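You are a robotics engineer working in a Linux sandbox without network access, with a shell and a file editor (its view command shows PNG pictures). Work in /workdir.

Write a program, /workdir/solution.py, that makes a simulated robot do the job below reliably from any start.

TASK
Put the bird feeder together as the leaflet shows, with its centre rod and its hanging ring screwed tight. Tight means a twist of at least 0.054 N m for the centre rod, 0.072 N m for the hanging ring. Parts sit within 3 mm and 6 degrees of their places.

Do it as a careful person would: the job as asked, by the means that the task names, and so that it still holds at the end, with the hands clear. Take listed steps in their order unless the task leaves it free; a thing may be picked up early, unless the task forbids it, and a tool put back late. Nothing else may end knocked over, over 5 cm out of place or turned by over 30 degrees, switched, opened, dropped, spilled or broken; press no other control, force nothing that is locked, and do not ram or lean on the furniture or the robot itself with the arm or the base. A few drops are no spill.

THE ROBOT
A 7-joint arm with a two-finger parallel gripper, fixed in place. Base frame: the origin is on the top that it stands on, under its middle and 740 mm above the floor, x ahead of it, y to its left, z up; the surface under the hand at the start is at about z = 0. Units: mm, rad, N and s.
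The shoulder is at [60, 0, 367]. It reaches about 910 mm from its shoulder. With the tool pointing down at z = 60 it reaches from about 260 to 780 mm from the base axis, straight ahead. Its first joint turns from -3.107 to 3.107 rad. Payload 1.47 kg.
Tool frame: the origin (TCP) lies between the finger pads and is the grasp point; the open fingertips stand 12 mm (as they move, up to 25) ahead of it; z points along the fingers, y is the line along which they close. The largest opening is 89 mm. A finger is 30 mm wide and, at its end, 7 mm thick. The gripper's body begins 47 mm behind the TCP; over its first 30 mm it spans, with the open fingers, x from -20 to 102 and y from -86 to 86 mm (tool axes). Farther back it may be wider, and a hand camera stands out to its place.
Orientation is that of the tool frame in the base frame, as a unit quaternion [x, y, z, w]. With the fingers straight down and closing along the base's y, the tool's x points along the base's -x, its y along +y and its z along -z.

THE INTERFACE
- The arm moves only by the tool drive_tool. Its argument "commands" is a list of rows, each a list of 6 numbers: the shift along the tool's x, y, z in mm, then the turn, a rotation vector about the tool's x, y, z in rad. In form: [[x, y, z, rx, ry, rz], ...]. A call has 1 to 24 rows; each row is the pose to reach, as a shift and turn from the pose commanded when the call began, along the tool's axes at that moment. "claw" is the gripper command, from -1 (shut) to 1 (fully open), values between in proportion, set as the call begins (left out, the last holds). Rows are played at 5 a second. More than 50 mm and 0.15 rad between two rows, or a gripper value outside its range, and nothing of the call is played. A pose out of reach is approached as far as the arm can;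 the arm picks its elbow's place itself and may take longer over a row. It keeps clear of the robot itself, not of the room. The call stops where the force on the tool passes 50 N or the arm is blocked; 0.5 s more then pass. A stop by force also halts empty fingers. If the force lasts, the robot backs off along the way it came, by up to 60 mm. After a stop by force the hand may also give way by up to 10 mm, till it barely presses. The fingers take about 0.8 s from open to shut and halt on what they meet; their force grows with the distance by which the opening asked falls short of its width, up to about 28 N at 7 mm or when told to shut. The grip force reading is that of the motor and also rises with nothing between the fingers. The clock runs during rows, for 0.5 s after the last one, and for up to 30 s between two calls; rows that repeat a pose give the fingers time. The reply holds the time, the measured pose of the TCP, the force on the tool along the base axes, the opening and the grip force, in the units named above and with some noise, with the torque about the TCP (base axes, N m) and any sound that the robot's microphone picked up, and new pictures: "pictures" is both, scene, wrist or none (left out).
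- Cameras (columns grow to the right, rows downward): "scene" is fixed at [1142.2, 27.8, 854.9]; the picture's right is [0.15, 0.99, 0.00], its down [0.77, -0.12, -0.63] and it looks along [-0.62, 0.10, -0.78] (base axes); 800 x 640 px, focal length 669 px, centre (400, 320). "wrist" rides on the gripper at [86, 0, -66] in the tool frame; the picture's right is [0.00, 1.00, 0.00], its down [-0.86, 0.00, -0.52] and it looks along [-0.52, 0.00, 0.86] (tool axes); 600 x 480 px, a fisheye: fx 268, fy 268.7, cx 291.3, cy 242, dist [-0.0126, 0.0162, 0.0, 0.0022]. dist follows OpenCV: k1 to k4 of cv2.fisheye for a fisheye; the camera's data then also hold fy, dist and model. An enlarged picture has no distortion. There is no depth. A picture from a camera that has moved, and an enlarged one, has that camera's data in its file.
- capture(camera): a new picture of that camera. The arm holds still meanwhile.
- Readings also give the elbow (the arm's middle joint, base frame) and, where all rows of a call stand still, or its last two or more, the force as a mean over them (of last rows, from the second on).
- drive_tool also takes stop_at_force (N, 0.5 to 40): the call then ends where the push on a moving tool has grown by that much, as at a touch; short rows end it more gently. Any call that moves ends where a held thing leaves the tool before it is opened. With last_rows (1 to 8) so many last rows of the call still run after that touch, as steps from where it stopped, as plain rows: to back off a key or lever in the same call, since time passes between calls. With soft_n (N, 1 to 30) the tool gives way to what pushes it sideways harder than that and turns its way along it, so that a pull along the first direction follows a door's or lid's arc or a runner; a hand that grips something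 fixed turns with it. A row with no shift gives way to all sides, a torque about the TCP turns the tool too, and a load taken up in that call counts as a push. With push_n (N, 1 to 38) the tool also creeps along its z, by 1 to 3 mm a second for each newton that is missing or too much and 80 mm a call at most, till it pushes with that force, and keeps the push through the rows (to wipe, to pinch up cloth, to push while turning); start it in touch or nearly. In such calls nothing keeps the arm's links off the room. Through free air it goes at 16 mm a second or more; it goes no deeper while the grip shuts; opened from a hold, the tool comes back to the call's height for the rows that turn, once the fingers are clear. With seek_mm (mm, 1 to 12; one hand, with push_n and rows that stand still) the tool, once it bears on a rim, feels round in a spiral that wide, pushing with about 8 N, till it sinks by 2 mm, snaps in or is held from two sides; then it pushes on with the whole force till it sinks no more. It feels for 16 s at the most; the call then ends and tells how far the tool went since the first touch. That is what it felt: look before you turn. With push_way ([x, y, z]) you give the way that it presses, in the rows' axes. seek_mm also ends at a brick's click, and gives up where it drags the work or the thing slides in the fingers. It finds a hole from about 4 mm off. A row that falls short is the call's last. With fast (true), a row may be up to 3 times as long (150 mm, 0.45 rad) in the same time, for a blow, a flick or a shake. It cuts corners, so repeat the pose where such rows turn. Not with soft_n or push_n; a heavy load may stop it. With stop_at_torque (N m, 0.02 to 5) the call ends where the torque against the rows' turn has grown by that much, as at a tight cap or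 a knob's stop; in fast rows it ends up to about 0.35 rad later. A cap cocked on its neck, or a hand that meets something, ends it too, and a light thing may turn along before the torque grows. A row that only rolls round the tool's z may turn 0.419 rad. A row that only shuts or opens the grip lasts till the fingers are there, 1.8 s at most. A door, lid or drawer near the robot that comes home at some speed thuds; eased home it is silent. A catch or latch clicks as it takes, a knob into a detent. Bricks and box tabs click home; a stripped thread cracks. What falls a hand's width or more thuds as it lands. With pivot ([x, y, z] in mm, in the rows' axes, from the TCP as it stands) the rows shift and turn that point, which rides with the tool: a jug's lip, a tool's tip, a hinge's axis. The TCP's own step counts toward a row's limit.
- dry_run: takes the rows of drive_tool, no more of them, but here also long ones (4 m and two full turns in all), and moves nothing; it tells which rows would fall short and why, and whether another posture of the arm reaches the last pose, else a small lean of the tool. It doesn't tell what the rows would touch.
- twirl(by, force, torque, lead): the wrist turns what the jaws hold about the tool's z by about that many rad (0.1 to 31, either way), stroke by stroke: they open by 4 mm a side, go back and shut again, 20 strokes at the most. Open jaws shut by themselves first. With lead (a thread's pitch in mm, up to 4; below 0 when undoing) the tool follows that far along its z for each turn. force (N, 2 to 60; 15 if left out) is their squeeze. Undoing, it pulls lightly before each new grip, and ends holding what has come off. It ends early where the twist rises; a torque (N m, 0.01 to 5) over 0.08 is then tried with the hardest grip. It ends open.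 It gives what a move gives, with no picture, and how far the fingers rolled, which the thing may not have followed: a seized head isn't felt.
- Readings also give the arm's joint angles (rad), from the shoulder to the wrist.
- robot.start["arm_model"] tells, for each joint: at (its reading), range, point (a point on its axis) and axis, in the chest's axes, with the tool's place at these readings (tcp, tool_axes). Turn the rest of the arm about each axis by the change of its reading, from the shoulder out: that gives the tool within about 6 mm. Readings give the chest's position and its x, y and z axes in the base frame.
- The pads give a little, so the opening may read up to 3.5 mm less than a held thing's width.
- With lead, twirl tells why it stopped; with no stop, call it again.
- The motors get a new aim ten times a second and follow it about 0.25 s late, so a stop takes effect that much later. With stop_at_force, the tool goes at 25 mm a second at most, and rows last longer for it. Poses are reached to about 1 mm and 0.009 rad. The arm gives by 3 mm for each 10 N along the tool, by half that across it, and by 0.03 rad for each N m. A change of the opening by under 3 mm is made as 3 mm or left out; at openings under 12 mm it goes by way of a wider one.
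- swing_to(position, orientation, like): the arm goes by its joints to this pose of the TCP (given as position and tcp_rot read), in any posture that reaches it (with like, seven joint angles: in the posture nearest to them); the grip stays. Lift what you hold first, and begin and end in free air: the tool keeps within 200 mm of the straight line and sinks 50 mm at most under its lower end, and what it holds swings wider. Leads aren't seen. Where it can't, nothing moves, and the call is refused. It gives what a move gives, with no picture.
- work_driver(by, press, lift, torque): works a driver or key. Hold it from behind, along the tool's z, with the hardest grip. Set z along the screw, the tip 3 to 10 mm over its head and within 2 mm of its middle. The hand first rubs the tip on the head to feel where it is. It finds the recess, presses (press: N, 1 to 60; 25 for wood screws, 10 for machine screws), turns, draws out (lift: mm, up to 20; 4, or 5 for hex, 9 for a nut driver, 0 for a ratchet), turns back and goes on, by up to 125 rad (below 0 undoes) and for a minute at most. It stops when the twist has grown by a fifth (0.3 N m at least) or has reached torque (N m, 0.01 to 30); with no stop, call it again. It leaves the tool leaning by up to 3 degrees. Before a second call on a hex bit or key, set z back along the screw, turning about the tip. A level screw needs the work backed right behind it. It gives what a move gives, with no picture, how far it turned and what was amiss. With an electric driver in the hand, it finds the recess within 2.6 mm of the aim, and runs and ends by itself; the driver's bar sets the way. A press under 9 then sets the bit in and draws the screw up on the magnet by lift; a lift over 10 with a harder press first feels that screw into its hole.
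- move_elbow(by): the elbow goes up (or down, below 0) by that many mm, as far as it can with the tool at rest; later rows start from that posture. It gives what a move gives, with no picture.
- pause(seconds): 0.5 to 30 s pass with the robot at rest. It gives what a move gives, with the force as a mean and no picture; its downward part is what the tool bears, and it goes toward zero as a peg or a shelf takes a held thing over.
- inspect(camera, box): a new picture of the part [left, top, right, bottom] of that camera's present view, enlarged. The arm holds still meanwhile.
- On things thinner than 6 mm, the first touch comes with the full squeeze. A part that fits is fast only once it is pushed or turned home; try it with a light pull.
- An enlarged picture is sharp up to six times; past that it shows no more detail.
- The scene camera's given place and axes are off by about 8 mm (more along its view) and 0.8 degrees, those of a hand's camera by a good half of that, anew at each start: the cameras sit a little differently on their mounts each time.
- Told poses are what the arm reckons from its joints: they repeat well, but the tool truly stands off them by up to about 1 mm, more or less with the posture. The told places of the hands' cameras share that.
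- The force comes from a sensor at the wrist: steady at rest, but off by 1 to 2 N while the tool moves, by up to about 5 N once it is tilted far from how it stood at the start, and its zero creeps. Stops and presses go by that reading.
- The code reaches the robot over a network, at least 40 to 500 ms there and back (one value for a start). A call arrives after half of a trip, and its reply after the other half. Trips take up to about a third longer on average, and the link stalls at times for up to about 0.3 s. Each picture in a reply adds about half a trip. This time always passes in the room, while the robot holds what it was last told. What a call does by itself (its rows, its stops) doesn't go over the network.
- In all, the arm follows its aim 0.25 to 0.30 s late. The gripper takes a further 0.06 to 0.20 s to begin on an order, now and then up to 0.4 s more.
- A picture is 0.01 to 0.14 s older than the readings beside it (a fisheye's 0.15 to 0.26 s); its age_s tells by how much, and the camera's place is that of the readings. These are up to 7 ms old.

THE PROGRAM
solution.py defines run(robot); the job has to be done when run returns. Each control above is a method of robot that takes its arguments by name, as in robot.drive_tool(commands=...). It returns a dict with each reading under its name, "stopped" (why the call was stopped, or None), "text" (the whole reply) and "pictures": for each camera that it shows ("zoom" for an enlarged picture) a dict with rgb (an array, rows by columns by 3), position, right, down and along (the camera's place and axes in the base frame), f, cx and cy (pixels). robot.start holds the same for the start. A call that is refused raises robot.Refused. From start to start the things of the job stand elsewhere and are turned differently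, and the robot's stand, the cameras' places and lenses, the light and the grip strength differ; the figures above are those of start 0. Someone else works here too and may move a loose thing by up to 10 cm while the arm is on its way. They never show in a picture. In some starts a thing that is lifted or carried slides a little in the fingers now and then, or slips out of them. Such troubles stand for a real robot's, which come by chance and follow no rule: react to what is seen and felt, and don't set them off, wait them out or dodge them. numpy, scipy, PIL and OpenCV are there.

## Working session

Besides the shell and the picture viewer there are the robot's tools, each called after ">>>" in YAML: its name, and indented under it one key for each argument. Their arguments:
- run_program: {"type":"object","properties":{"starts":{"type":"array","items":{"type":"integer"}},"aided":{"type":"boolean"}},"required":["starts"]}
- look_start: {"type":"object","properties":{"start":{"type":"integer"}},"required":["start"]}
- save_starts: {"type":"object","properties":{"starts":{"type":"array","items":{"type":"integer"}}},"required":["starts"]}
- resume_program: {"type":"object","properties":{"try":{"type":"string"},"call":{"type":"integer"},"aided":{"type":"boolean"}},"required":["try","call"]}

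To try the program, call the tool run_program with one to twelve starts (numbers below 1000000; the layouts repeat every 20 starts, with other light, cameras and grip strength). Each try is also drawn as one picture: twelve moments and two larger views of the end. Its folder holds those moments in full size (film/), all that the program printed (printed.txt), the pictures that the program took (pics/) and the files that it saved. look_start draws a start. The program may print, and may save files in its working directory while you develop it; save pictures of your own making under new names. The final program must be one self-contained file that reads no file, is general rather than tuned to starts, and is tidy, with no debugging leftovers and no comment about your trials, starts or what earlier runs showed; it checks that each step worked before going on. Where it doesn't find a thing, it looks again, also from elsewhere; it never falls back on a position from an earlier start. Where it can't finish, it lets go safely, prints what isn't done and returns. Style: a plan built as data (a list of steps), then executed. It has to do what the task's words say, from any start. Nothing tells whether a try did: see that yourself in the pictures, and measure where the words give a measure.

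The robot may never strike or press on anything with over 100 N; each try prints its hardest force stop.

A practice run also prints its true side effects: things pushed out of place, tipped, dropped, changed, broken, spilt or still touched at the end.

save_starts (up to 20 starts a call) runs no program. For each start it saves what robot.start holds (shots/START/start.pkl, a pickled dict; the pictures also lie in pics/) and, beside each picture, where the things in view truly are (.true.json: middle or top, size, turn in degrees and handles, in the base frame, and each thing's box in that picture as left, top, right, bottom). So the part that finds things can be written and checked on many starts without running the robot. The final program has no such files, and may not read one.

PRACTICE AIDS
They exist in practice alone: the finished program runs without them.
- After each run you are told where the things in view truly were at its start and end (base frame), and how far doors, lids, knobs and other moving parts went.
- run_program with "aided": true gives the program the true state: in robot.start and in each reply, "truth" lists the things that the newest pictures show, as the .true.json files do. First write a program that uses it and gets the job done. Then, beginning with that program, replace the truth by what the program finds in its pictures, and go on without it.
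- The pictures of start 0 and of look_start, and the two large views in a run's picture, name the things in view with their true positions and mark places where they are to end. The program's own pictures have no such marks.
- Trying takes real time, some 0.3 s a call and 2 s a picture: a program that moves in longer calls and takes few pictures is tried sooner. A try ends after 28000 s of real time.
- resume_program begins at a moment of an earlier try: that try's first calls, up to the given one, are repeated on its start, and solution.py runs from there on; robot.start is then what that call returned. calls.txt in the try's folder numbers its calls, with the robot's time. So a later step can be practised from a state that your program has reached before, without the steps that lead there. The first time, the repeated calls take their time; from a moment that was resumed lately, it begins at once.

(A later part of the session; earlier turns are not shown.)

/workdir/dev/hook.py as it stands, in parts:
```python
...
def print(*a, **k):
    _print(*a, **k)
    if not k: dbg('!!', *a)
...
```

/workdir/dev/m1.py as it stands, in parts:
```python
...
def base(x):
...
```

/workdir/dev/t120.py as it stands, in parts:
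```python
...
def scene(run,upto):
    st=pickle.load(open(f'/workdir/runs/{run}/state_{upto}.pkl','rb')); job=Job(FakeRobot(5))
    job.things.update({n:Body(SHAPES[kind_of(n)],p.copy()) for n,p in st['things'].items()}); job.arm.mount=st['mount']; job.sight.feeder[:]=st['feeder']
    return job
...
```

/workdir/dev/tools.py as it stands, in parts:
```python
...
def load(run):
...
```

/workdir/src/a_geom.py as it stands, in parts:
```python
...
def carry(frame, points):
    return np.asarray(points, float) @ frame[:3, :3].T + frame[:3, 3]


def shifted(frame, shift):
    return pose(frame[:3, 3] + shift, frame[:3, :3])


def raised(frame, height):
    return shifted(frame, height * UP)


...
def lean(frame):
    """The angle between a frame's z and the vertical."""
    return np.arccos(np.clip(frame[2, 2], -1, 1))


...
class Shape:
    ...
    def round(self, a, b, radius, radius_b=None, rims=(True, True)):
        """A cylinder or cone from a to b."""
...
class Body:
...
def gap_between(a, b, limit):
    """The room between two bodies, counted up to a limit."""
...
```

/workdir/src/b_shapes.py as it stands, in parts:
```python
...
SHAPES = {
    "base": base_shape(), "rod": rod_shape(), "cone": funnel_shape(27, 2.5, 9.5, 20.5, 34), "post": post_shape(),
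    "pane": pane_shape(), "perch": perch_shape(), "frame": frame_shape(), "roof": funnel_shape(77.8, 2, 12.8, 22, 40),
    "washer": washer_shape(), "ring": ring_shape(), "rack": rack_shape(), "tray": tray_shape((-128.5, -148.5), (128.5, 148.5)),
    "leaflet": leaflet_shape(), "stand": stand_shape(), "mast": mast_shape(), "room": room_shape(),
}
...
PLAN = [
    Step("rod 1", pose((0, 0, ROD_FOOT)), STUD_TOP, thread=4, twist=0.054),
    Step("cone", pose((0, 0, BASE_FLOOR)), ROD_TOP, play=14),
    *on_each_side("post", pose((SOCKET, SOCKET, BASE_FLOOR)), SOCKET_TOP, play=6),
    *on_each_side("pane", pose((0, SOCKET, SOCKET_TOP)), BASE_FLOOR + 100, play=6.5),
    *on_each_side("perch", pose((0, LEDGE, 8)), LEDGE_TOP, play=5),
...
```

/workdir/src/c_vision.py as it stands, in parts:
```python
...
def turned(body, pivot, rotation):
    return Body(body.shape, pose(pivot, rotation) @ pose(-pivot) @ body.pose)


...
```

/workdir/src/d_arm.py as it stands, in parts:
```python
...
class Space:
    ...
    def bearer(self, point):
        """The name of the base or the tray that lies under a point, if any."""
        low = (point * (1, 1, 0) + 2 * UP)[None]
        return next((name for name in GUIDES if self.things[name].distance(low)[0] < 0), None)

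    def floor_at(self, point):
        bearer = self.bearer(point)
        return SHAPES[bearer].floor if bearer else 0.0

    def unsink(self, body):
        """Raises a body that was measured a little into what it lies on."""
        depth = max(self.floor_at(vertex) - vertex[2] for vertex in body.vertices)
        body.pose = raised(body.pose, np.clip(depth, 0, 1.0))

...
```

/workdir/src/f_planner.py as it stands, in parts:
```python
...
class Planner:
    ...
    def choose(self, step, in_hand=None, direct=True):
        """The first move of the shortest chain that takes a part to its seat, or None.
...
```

```bash
cd /workdir/dev; cat > t121.py <<'E'
# grips for settled parts: t121.py KIND [n]
from t120 import *
from multiprocessing import Pool
RUNS='029_start140 025_start41 034_start162 025_start23 025_start44 025_start45 025_start46 026_start68 025_start49 026_start70 025_start31 025_start52 026_start73 025_start34 026_start76 026_start77 025_start58 026_start79'.split()
OUT=pickle.load(open('/workdir/dev/settled.pkl','rb'))
def setup(kind,k):
    rng=np.random.default_rng(k); run=RUNS[k%len(RUNS)]; job=scene(run,'washer' if kind=='ring' else 'roof'); base=job.things['base'].pose
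    p=OUT[kind][k]; b=Body(SHAPES[kind],base@p); c=carry(p,b.shape.centre); m=abs(c[:2]).max()
    if c[2]<100 and m>100: b.pose=raised(b.pose,job.space.floor_at(b.centre)*(job.space.bearer(b.centre)!='base'))
    b=turned(b,b.centre,rng.normal(0,.02,3)); b.pose=shifted(b.pose,rng.normal(0,.35,3)); job.things[kind]=b; job.space.unsink(b)
    if min(gap_between(b,job.things[n],0) for n in ('rack','tray','leaflet'))<-1.2: return None
    where='roof' if c[2]>100 else 'base' if m<92 else 'beside' if m<120 else 'far'
    return job,where,c,run
def one(a):
    kind,k=a; r=setup(kind,k)
    if r is None: return None
    job,where,c,run=r; t=time.time(); step=[s for s in PLAN if s.name==kind][0]
    mv=job.planner.choose(step)
    return k,run,where,c.round(),round(np.degrees(lean(job.things[kind].pose))),mv and ('final' if mv.place.final else 'stand' if lean(mv.seat)<.1 or lean(mv.seat)>3 else 'lay'),round(time.time()-t,1)
if __name__=='__main__':
    kind=sys.argv[1]; ks=eval(sys.argv[2])
    with Pool(2) as p: R=[r for r in p.imap(one,[(kind,k) for k in ks]) if r]
    for w in ('roof','base','beside','far'): print(w,dict(collections.Counter(r[5] for r in R if r[2]==w)))
    for r in R:
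        if r[5] is None: print(*r)
    print('slowest',sorted(r[6] for r in R)[-5:])
E
export OMP_NUM_THREADS=1 OPENBLAS_NUM_THREADS=1; time timeout 280 python3 t121.py ring "range(160)"; time timeout 280 python3 t121.py washer "range(160)"
```

```text
roof {'final': 1, 'stand': 1}
base {None: 10, 'final': 1, 'stand': 1, 'lay': 2}
beside {'lay': 16, None: 41, 'final': 6, 'stand': 3}
far {'lay': 19, None: 12, 'stand': 19}
2 034_start162 base [74. 87.  9.] 104 None 2.9
3 025_start23 far [134. 125.  11.] 93 None 3.3
7 026_start68 beside [  59. -103.    8.] 108 None 3.2
8 025_start49 far [163.  44.  11.] 98 None 2.9
15 026_start77 beside [  76. -103.    9.] 100 None 3.0
17 026_start79 beside [ 98. -87.   8.] 109 None 2.7
19 025_start41 beside [106. -58.   8.] 107 None 3.2
31 025_start34 far [-126.   23.    8.] 107 None 3.3
33 026_start77 beside [-92. 105.   9.] 103 None 3.1
35 026_start79 beside [  5. 108.   9.] 103 None 2.8
36 029_start140 beside [-29. 117.   8.] 108 None 3.3
39 025_start23 beside [112.  -2.   8.] 108 None 3.2
43 026_start68 beside [ 64. 104.   8.] 107 None 3.1
44 025_start49 base [-90.  88.   8.] 105 None 2.9
48 026_start73 beside [-94. 118.   9.] 103 None 2.9
49 025_start34 beside [89. 98.  9.] 102 None 3.2
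50 026_start76 far [  30. -160.    8.] 107 None 3.0
54 029_start140 beside [-103.   58.    8.] 108 None 3.2
57 025_start23 far [124. -27.   8.] 107 None 3.2
58 025_start44 beside [ 98. -82.   8.] 108 None 2.8
61 026_start68 beside [104.  28.  22.] 1 None 3.2
63 026_start70 beside [105. -48.   8.] 106 None 3.3
64 025_start31 beside [-102.  -63.    8.] 107 None 3.0
69 026_start77 far [135. -31.   9.] 102 None 3.2
71 026_start79 beside [ 88. -92.  10.] 98 None 2.9
75 025_start23 beside [-104.  -18.   10.] 99 None 3.5
76 025_start44 base [-82.  85.  11.] 94 None 3.2
78 025_start46 beside [110. -69.   8.] 107 None 3.3
81 026_start70 beside [ 15. 109.   8.] 107 None 3.7
83 025_start52 base [-54.  53.  26.] 112 None 3.2
85 025_start34 far [-43. 121.   8.] 109 None 3.6
87 026_start77 beside [ 98. 100.  11.] 95 None 3.4
89 026_start79 beside [93. 35. 14.] 82 None 3.1
90 029_start140 beside [ 96. -49.  11.] 96 None 3.7
91 025_start41 beside [-58.  96.  22.] 1 None 3.7
94 025_start44 far [129.  54.  11.] 96 None 3.3
96 025_start46 base [ 16. -53.  30.] 2 None 3.4
98 025_start49 beside [-58. 100.   8.] 105 None 3.3
101 025_start52 base [ 86. -86.  11.] 90 None 3.2
102 026_start73 beside [ 57. 118.   8.] 104 None 3.2
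105 026_start77 far [-146.  -87.    9.] 101 None 3.4
106 025_start58 beside [-104.   46.    9.] 102 None 3.2
109 025_start41 beside [98. 63.  8.] 105 None 3.6
111 025_start23 beside [-100. -104.    8.] 106 None 3.7
112 025_start44 beside [96. 98.  8.] 109 None 3.2
116 025_start49 beside [ -6. 104.  22.] 1 None 3.5
118 025_start31 beside [-96.  86.   8.] 107 None 3.4
119 025_start52 beside [ -9. 107.   8.] 104 None 3.3
120 026_start73 beside [-87. 116.   9.] 102 None 3.4
122 026_start76 beside [116.  34.  11.] 93 None 3.4
127 025_start41 far [  20. -132.    8.] 107 None 3.6
129 025_start23 base [64. 66. 22.] 76 None 3.6
135 026_start70 beside [78. 95. 11.] 96 None 3.7
136 025_start31 base [-49.  66.  25.] 73 None 3.3
137 025_start52 beside [102.  86.   8.] 106 None 3.2
142 025_start58 base [80. 60. 16.] 104 None 3.3
143 026_start79 base [-61.  80.  16.] 94 None 3.1
147 025_start23 far [-149. -111.    8.] 108 None 3.7
151 026_start68 beside [-112.   34.    8.] 105 None 3.5
153 026_start70 beside [-10. 109.   8.] 107 None 3.7
154 025_start31 beside [107. -29.  12.] 88 None 3.3
155 025_start52 far [-182.   11.    8.] 108 None 3.2
159 026_start77 beside [-55. 110.   8.] 108 None 3.3
slowest [4.2, 4.2, 4.2, 4.4, 4.4]
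roof {'final': 23, None: 2}
base {None: 39, 'final': 3}
beside {'final': 26, None: 26}
far {'final': 14, None: 12}
1 025_start41 base [-56.  57.  21.] 139 None 0.3
2 034_start162 base [-86. -43.  35.] 88 None 0.3
4 025_start44 base [ 64. -57.  13.] 3 None 0.4
8 025_start49 beside [-54.  97.   3.] 177 None 0.3
11 025_start52 far [134. -47.  15.] 91 None 0.2
15 026_start77 base [ 91. -74.   3.] 2 None 0.4
17 026_start79 far [  0. 129.  15.] 91 None 0.2
21 025_start23 base [ 73. -69.  13.] 133 None 0.3
23 025_start45 base [-56.  66.  18.] 153 None 0.3
24 025_start46 beside [  44. -104.    3.] 178 None 0.3
28 025_start31 base [-66. -48.  21.] 137 None 0.3
29 025_start52 beside [   6. -114.    3.] 0 None 0.3
31 025_start34 base [ 88. -61.  15.] 89 None 0.2
32 026_start76 beside [  41. -107.    3.] 179 None 0.4
33 026_start77 base [ 51. -66.  26.] 164 None 0.4
34 025_start58 beside [-98.  65.   3.] 1 None 0.3
35 026_start79 far [-130.  -51.    3.] 178 None 0.3
36 029_start140 beside [   1. -110.    3.] 1 None 0.4
37 025_start41 beside [   6. -107.    8.] 20 None 0.3
38 034_start162 base [-59.  19.  25.] 166 None 0.3
39 025_start23 base [-86. -67.  15.] 57 None 0.2
42 025_start46 base [-56.  91.   3.] 179 None 0.4
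43 026_start68 beside [-106.   20.    3.] 1 None 0.3
44 025_start49 beside [-110.  -23.    3.] 178 None 0.3
48 026_start73 far [-243.  -11.   15.] 89 None 0.2
49 025_start34 beside [-109.  -19.    3.] 178 None 0.4
50 026_start76 beside [ 15. 112.   3.] 1 None 0.3
51 026_start77 roof [ 67. -39. 112.] 42 None 0.3
52 025_start58 base [-70. -91.   3.] 1 None 0.4
53 026_start79 beside [ -26. -107.    3.] 1 None 0.3
54 029_start140 base [-66.  33.  24.] 169 None 0.4
55 025_start41 base [-54. -14.  11.] 4 None 0.4
57 025_start23 beside [  64. -101.    3.] 179 None 0.4
61 026_start68 far [-120.  -40.    3.] 1 None 0.3
62 025_start49 far [-189. -141.   15.] 92 None 0.2
64 025_start31 beside [-13. 107.  15.] 90 None 0.2
68 026_start76 base [-68. -70.  11.] 148 None 0.3
71 026_start79 beside [ 69. -94.   3.] 1 None 0.3
72 029_start140 base [-90.  66.  11.] 148 None 0.3
80 025_start49 far [ 26. 151.   3.] 179 None 0.3
82 025_start31 base [-47. -67.  22.] 129 None 0.3
86 026_start76 base [-26. -57.  23.] 122 None 0.3
87 026_start77 base [-90. -67.   3.] 179 None 0.4
88 025_start58 beside [-100.   55.    3.] 179 None 0.3
89 026_start79 base [-57.  57.  26.] 164 None 0.4
91 025_start41 base [ 66. -78.  15.] 64 None 0.3
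95 025_start45 base [ 37. -67.  21.] 45 None 0.3
97 026_start68 beside [115. -22.   3.] 1 None 0.4
98 025_start49 beside [-102.   82.    3.] 2 None 0.5
100 025_start31 base [-90.  75.   3.] 1 None 0.4
106 025_start58 far [-159.   19.    3.] 179 None 0.3
107 026_start79 base [-87.  81.   8.] 161 None 0.3
108 029_start140 roof [ 76. -19. 111.] 98 None 0.3
110 034_start162 far [120. 226.  15.] 90 None 0.2
111 025_start23 base [ 13. -75.  90.] 66 None 0.3
114 025_start46 base [  6. -51.  11.] 179 None 0.4
118 025_start31 base [-62. -83.  15.] 59 None 0.2
119 025_start52 beside [ 106. -112.   15.] 91 None 0.2
120 026_start73 base [  2. -64.  21.] 46 None 0.3
123 026_start77 base [-64.  56.  18.] 26 None 0.4
125 026_start79 beside [-105.  -72.    3.] 4 None 0.3
127 025_start41 base [49. -4. 11.] 3 None 0.4
131 025_start45 beside [ 48. 107.   3.] 1 None 0.3
132 025_start46 beside [-95.  52.   3.] 180 None 0.4
133 026_start68 base [-74. -54.  19.] 147 None 0.4
134 025_start49 far [-124.  118.    3.] 179 None 0.3
136 025_start31 beside [-39. 110.  15.] 89 None 0.2
137 025_start52 beside [-97.  98.  15.] 91 None 0.2
138 026_start73 base [-56. -91.   3.] 178 None 0.4
139 025_start34 base [13. 53. 11.] 178 None 0.4
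140 026_start76 base [-82. -71.  15.] 123 None 0.3
142 025_start58 far [-130.    7.    3.] 3 None 0.4
143 026_start79 base [-14. -56.  13.] 175 None 0.4
146 034_start162 far [158.  -3.  15.] 89 None 0.2
147 025_start23 beside [ 98. -83.   3.] 2 None 0.6
150 025_start46 base [ 58. -64.  23.] 66 None 0.2
153 026_start70 base [-63.  80.  13.] 41 None 0.3
157 025_start34 base [-40. -77.  36.] 75 None 0.3
159 026_start77 beside [-110.  -61.   15.] 91 None 0.2
slowest [0.5, 0.5, 0.5, 0.6, 0.7]
real	3m17.503s
user	6m28.443s
sys	0m0.515s

real	0m21.178s
user	0m41.124s
sys	0m0.380s
```

```bash
cd /workdir; ls; wc -l src/*.py; diff -rq src src_v14
```

```text
b
build.sh
dev
pics
runs
shots
solution.py
solution_at_0521.py
src
src_v1
src_v10
src_v11
src_v12
src_v13
src_v14
src_v2
src_v3
src_v4
src_v5
src_v6
src_v7
src_v8
src_v9
start0
   304 src/a_geom.py
   339 src/b_shapes.py
   387 src/c_vision.py
   368 src/d_arm.py
   405 src/e_sight.py
   157 src/f_planner.py
   354 src/g_job.py
    15 src/z_run.py
  2329 total
```

```bash
cd /workdir; cat src/b_shapes.py
```

```text
# ---------------------------------------------------------------- the things
# A part's frame lies in the middle of its foot, with z up as it stands in the feeder.

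TRAY_FLOOR, TRAY_RIM = 4.0, 11.0
SOCKET, SOCKET_TOP, BASE_FLOOR = 40.0, 26.0, 8.0
LEDGE, LEDGE_TOP, PIN = 83.0, 22.0, 28.0
STUD_TOP, ROD_FOOT, ROD_TOP = 24.0, 14.0, 174.0
WIDEST = 89.0
PLAY = 2.3


def base_shape():
    shape = Shape(floor=BASE_FLOOR)
    shape.block((-73, -73, 0), (73, 73, BASE_FLOOR), seen=False)
    for side in map(spin, QUARTERS):
        shape.block((72, -73, 0), (75, 73, 26), side, seen=False)
        shape.block((74, -38, 0), (91, 38, LEDGE_TOP), side)
        shape.block((SOCKET - 11.3, SOCKET - 11.3, BASE_FLOOR - 1), (SOCKET + 11.3, SOCKET + 11.3, SOCKET_TOP), side)
        shape.square((SOCKET - 9.3,) * 2, (SOCKET + 9.3,) * 2, SOCKET_TOP, side)
        for y in (-PIN, PIN):
            shape.circle(carry(side, (LEDGE, y, LEDGE_TOP)), 3.4)
    shape.round((0, 0, BASE_FLOOR), (0, 0, ROD_FOOT), 5, rims=(False, True))
    shape.round((0, 0, ROD_FOOT), (0, 0, STUD_TOP - 1), 3, rims=(False, False))
    shape.circle((0, 0, STUD_TOP), 2)
    return shape


def rod_shape():
    shape = Shape()
    shape.round((0, 0, 0), (0, 0, 147), 5)
    shape.round((0, 0, 149), (0, 0, 159), 3, rims=(True, False))
    shape.circle((0, 0, 160), 2.0)
    return shape


def funnel_shape(radius, brim, neck, shoulder, top):
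    shape = Shape()
    shape.round((0, 0, 0), (0, 0, brim), radius, rims=(True, False))
    shape.round((0, 0, brim), (0, 0, shoulder), radius, neck)
    shape.round((0, 0, shoulder), (0, 0, top), neck, rims=(False, True))
    shape.circle((0, 0, top), 5.6)
    return shape


def post_shape():
    shape = Shape(flat=True)
    shape.block((-4.2, -4.2, 0), (4.2, 4.2, 100), seen=False)
    for side in map(spin, QUARTERS):
        shape.block((2.2, 2.2, 0), (7.9, 7.9, 100), side, seen=False)
        path = carry(side, [(7.9, 2.2, 0), (7.9, 7.9, 0), (2.2, 7.9, 0)])
        shape.lines += [(point, point + 100 * UP) for point in path]
        shape.lines += [(path[k] + z * UP, path[k + 1] + z * UP) for k in (0, 1) for z in (0, 100)]
        for z in (0, 100):
            notch = carry(side, [(7.9, 2.2, z), (4.2, 2.2, z), (4.2, -2.2, z), (7.9, -2.2, z)])
            shape.lines += list(zip(notch, notch[1:]))
    return shape


def pane_shape():
    shape = Shape(clear=True)
    shape.block((-35.5, -1.5, 0), (35.5, 1.5, 80))
    return shape


def perch_shape():
    shape = Shape()
    shape.round((-43, 0, 36), (43, 0, 36), 6, rims=(False, False))
    for side in (-1, 1):
        shape.circle((side * 44, 0, 36), 5, (1, 0, 0))
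        shape.round((side * PIN, 0, 0), (side * PIN, 0, 31), 3, rims=(True, False))
    return shape


def frame_shape():
    shape = Shape()
    shape.block((-52.3, -52.3, 0), (52.3, 52.3, 11.5))
    shape.round((0, 0, 11.5), (0, 0, 23), 10.7, rims=(False, True))
    shape.circle((0, 0, 23), 5.6)
    for side in map(spin, QUARTERS):
        shape.square((5, 5), (32.6, 32.6), 11.5, side)
    return shape


def washer_shape():
    shape = Shape()
    shape.round((0, 0, 0), (0, 0, 7), 15.45)
    shape.circle((0, 0, 7), 6.3)
    return shape


def ring_shape():
    shape = Shape()
    shape.round((0, 0, 0), (0, 0, 13), 11.9)
    shape.round((0, 0, 13), (0, 0, 16), 11.9, 8.8, rims=(False, True))
    loop = (0, 0, 28) + 13.1 * around((0, 1, 0), 14)
    for a, b in zip(loop, np.roll(loop, 1, 0)):
        shape.round(a, b, 2.8, rims=(False, False))
    return shape


def tray_shape(low, high):
    shape = Shape(floor=TRAY_FLOOR)
    (x0, y0), (x1, y1) = low, high
    shape.block((x0, y0, 0), (x1, y1, TRAY_FLOOR), seen=False)
    for a, b in (((x0, y0), (x1, y0 + 4)), ((x0, y1 - 4), (x1, y1)), ((x0, y0), (x0 + 4, y1)), ((x1 - 4, y0), (x1, y1))):
        shape.block((*a, 0), (*b, TRAY_RIM), seen=False)
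    for x in (x0, x1):
        shape.lines.append((np.array([x, y0 + 12, TRAY_RIM]), np.array([x, y1 - 12, TRAY_RIM])))
    for y in (y0, y1):
        shape.lines.append((np.array([x0 + 12, y, TRAY_RIM]), np.array([x1 - 12, y, TRAY_RIM])))
    return shape


HOLDERS = {
    "rod": [pose((193.5, 0, TRAY_FLOOR))],
    "post": [pose((48 * k, 0, TRAY_FLOOR)) for k in range(4)],
    "pane": [pose((167.6, 73.6 + 47 * k, TRAY_FLOOR)) for k in range(4)],
    "perch": [pose((29.9, 73.6 + 47 * k, TRAY_FLOOR)) for k in range(4)],
}
HOLDER_DEPTH = {"rod": 25.0, "post": 12.0, "pane": 14.0, "perch": 14.0}


def rack_shape():
    """The tray with the holders; its frame lies in the first post's holder."""
    shape = tray_shape((-31.2, -49.7), (225.8, 246))
    for kind, half in (("post", (11, 11)), ("pane", (39, 5)), ("perch", (37.9, 7.8))):
        for holder in HOLDERS[kind]:
            shape.block((-half[0], -half[1], -1), (*half, HOLDER_DEPTH[kind]), holder)
    foot = HOLDERS["rod"][0][:3, 3]
    shape.round(foot, foot + HOLDER_DEPTH["rod"] * UP, 8.7)
    return shape


def leaflet_shape():
    """The standing leaflet; its frame lies in the middle of its lower edge."""
    shape = Shape()
    foot, top, back = (np.array([[-208.0, y, z], [208.0, y, z]]) for y, z in ((0, 0), (140, 267), (200, 0)))
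    shape.lump(np.r_[foot, top, top + (0, 4, 0), back])
    shape.lines += [(foot[0], foot[1]), (foot[0], top[0]), (foot[1], top[1]), (top[0], top[1])]
    sheet = pose((0, -1, 0), (np.arctan2(267, 140), 0, 0))
    shape.square((-186, 196), (-110, 240), 0, sheet)
    shape.square((122, 19), (182, 79), 0, sheet)
    return shape


def stand_shape():
    """The robot's own stand and column, in the base frame."""
    shape = Shape()
    shape.block((-155, -131, 68), (137.5, 217, 101.5), seen=False)
    shape.round((0, 0, 0), (0, 0, 68), 113, rims=(False, False))
    shape.round((60, 0, 102), (60, 0, 420), 60, rims=(False, False))
    return shape


def mast_shape():
    shape = Shape()
    shape.round((-108, 172, 102), (-108, 172, 1000), 30)
    return shape


def room_shape():
    """The room behind the table, where furniture may stand; in the rack's frame."""
    shape = Shape()
    shape.block((-1000, 670, 0), (-80, 1200, 1000), seen=False)
    return shape


def fingertip(opening):
    """How far the fingertips stand ahead of the TCP: they swing on links."""
    return np.sqrt(55.0 ** 2 - (opening / 2 - 9) ** 2) - 30.0


@functools.lru_cache(None)
def hand_shape(opening, camera=True):
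    shape = Shape()
    tip, inner = fingertip(opening), opening / 2
    for side in (spin(0), spin(np.pi)):
        rim = [(x * sign, z) for sign in (-1, 1) for x, z in ((15.5, tip - 39), (15.5, tip - 3), (12.5, tip))]
        shape.lump(carry(side, [(x, y, z) for x, z in rim for y in (inner, inner + 7)]))
        shape.block((-8.5, inner + 6, tip - 42), (8.5, inner + 13.5, tip - 8), side, seen=False)
        links = [(inner + 6, tip - 40), (inner + 20, tip - 40), (min(inner + 52, 87), tip - 62),
                 (min(inner + 52, 87), tip - 82), (45, -85), (12, -46)]
        shape.lump(carry(side, [(x, y, z) for y, z in links for x in (-14, 14)]))
    shape.lump(np.r_[corners((-25, -51, -47), (25, 51, -46)), corners((-37, -51, -150), (37, 51, -149))])
    shape.block((-57, -16, -120), (-30, 16, -78), seen=False)
    if camera:
        shape.lump([(x, y, z) for x, z in ((30, -128), (30, -110), (85, -95), (80, -86)) for y in (-6, 6)])
        shape.lump([(x, y, z) for x, z in ((73, -76), (95, -64), (108, -86), (86, -99)) for y in (-14, 14)])
    return shape


SHAPES = {
    "base": base_shape(), "rod": rod_shape(), "cone": funnel_shape(27, 2.5, 9.5, 20.5, 34), "post": post_shape(),
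    "pane": pane_shape(), "perch": perch_shape(), "frame": frame_shape(), "roof": funnel_shape(77.8, 2, 12.8, 22, 40),
    "washer": washer_shape(), "ring": ring_shape(), "rack": rack_shape(), "tray": tray_shape((-128.5, -148.5), (128.5, 148.5)),
    "leaflet": leaflet_shape(), "stand": stand_shape(), "mast": mast_shape(), "room": room_shape(),
}


# Red and blue against green, and the brightness, as logarithms counted from the table's: usual values and spread.
COLOURS = {
    "frame": ((-0.32, -0.33, -0.45), (0.13, 0.13, 0.5)),
    "cone": ((0.26, -1.0, -0.1), (0.1, 0.3, 0.6)), "ring": ((0.34, -0.95, -0.45), (0.12, 0.35, 0.6)),
    "post": ((0.43, -0.39, -0.55), (0.09, 0.1, 0.45)), "roof": ((0.67, -0.63, -0.5), (0.15, 0.16, 0.7)),
    "perch": ((0.26, -0.37, -0.1), (0.06, 0.08, 0.4)), "washer": ((0.07, -0.02, -1.05), (0.1, 0.13, 0.3)),
    "rod": ((0.08, -0.12, -0.3), (0.13, 0.18, 0.5)), "pane": ((0, -0.04, -0.05), (0.06, 0.09, 0.35)),
}


# ---------------------------------------------------------------- grips and the plan

@dataclass(eq=False)
class Grip:
    """The tool's pose and the point between the pads, in the part's frame; and the part's width there."""
    tool: np.ndarray
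    point: tuple
    width: float
    cost: float = 0.0

    @property
    def opening(self):
        return min(self.width + 10, WIDEST)


def grips(point, width, yaws=(0,), pitches=(0,), rolls=(0,), pad=(0, 6), aside=0.0, cost=0.0):
    """Grips that put a point of the part on a point of the pads; angles in degrees.

    pad tells how far that point lies toward the pads' low corner, and behind their tips.
    aside moves the grip toward the side that the hand leans to.
    """
    made = []
    for yaw, pitch, roll in itertools.product(yaws, pitches, rolls):
        axes = pointing_down(*rad([yaw, pitch, roll]))
        place = np.array(point) - axes @ (-pad[0] * np.sign(pitch), 0, fingertip(width) - pad[1])
        tool = pose(place - aside * unit(axes[:, 2] * (1, 1, 0)), axes)
        made.append(Grip(tool, point, width, cost + (abs(pitch) + abs(roll)) / 30 + 0.1 * (pitch < 0)))
    return made


def either(*angles):
    return [sign * angle for angle in angles for sign in (1, -1)]


@dataclass
class Kind:
    """How a kind of part is handled: the turns that leave it the same, its tilts at rest, its grips.

    The first grip of a part that is screwed lies along its axis. A part that is the same
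    upside down has its length given. On a soft part the fingers close only as far as shut.
    In a loose holder, a part can lean to either side by wobble.
    """
    turns: list
    tilts: tuple
    grips: list
    length: float = 0.0
    shut: float = 0.0
    wobble: float = 0.0

    def symmetries(self):
        ends = [np.eye(4), upended(self.length)] if self.length else [np.eye(4)]
        return [end @ spin(angle) for end in ends for angle in self.turns]


ANY_TURN = list(np.arange(24) * np.pi / 12)
LEANING = either(15, 25, 33, 40, 48)
KINDS = {
    "rod": Kind(ANY_TURN, (0, 90), [
        *grips((0, 0, 135), 10, pad=(0, 12)),
        *grips((0, 0, 132), 10, pitches=LEANING, pad=(0, 11)),
        *grips((0, 0, 105), 10, pitches=either(45, 60), pad=(-11, 4)),
        *grips((0, 0, 80), 10, pitches=either(90), pad=(0, 3.5))]),
    "cone": Kind(ANY_TURN, (0, 119), [
        *grips((0, 0, 28), 19, pitches=(0, *either(15, 28, 38, 44, 52, 58)), pad=(7.5, 4)),
        *grips((0, 0, 1.5), 54, pitches=(-60, *either(90, 119)), pad=(0, 6), cost=2)]),
    "post": Kind(QUARTERS, (0, 90), [
        *grips((0, 0, 90), 15.8, pad=(0, 10)),
        *grips((0, 0, 88), 15.8, pitches=LEANING, pad=(6, 8)),
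        *grips((0, 0, 72), 15.8, pitches=either(40, 50, 60), pad=(-11, 6)),
        *grips((0, 0, 50), 15.8, pitches=either(90), pad=(0, 5)),
        *grips((0, 0, 62), 15.8, pitches=either(90), pad=(0, 2), cost=1)], length=100),
    "pane": Kind([0, np.pi], (0, 90), [
        *grips((0, 0, 72), 3, pitches=either(33, 40, 48), pad=(4, 7)),
        *grips((0, 0, 73), 3, pitches=either(20, 26, 33), pad=(4, 7), aside=10, cost=0.5),
        *grips((0, 0, 74), 3, pitches=either(15), pad=(4, 6), aside=14, cost=1.2),
        *grips((0, 0, 58), 71, yaws=(90,), pitches=either(45, 55), pad=(-13.7, 1.8)),
        *grips((0, 0, 40), 71, yaws=(90,), pitches=either(90), pad=(0, 0.6)),
        *grips((0, 0, 40), 71, yaws=(90,), pitches=either(65, 77), pad=(-12.5, 0.75), cost=1),
        *grips((0, 0, 40), 80, rolls=either(90), pitches=(0, *either(15, 25, 35)), pad=(12.5, 0.75), cost=0.5),
        *grips((0, 0, 76), 3, pitches=(0, *either(20, 33)), pad=(10, 3), cost=5)], length=80, wobble=0.089),
    "perch": Kind([0, np.pi], (0, 85), [
        *grips((0, 0, 36), 12, pitches=(0, *either(15, 30)), rolls=(0, *either(14, 20, 26)), pad=(6, 8)),
        *grips((PIN, 0, 21.5), 6, yaws=either(90), pitches=either(45), pad=(-12.2, 3.3)),
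        *grips((0, 0, 36), 12, rolls=either(75, 85, 95, 105), pad=(0, 4.5)),
        *grips((PIN, 0, 13), 6, yaws=either(90), pitches=either(85, 95, 105), pad=(0, 2.5), cost=0.5)]),
    "frame": Kind(QUARTERS, (0,), grips((0, 0, 18), 21.4, yaws=range(0, 90, 15), pitches=(0, *LEANING), pad=(10.5, 4.2))),
    "roof": Kind(ANY_TURN, (0,), grips((0, 0, 31), 25.6, pitches=(0, *LEANING), pad=(8, 5))),
    "washer": Kind(ANY_TURN, (0,), grips((0, 0, 5), 30.9, pitches=(0, *LEANING), pad=(9.5, 2.6)), length=7, shut=28),
    "ring": Kind([0, np.pi], (0, 108), [
        *grips((0, 0, 30), 5.6, pad=(0, 11)),
        *grips((0, 0, 31), 5.6, pitches=LEANING, pad=(4, 8)),
        *grips((0, 0, 8), 23.8, yaws=either(0, 15), pitches=(0, *LEANING), pad=(10, 4), cost=1),
        *grips((0, 0, 28), 31.8, yaws=(90,), pitches=(0, *LEANING), pad=(4, 6), cost=1),
        *grips((0, 0, 7), 23.8, yaws=(73, 90, 107), pitches=either(60), pad=(-10, 4)),
        *grips((0, 0, 6), 23.8, yaws=(73, 90, 107), pitches=either(90, 108, 125), pad=(-6, 6))]),
}


@dataclass(eq=False)
class Step:
    """A part goes to its seat in the base's frame, down through a mouth at that height.

    From as high as play over its seat, it slides home by itself. The last mm of the way,
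    as many as thread says, are screwed; twist is the least that counts as tight.
    """
    name: str
    seat: np.ndarray
    mouth: float
    play: float = PLAY
    thread: float = 0.0
    twist: float = 0.0


def on_each_side(kind, seat, mouth, play):
    return [Step(f"{kind} {k}", spin(QUARTERS[side]) @ seat, mouth, play) for k, side in enumerate((0, 2, 1, 3), 1)]


PLAN = [
    Step("rod 1", pose((0, 0, ROD_FOOT)), STUD_TOP, thread=4, twist=0.054),
    Step("cone", pose((0, 0, BASE_FLOOR)), ROD_TOP, play=14),
    *on_each_side("post", pose((SOCKET, SOCKET, BASE_FLOOR)), SOCKET_TOP, play=6),
    *on_each_side("pane", pose((0, SOCKET, SOCKET_TOP)), BASE_FLOOR + 100, play=6.5),
    *on_each_side("perch", pose((0, LEDGE, 8)), LEDGE_TOP, play=5),
    Step("frame", pose((0, 0, 101)), ROD_TOP, play=3),
    Step("roof", pose((0, 0, 116)), ROD_TOP, play=8),
    Step("washer", pose((0, 0, 156)), ROD_TOP, play=5),
    Step("ring", pose((0, 0, 163)), ROD_TOP, thread=7, twist=0.072),
]
```

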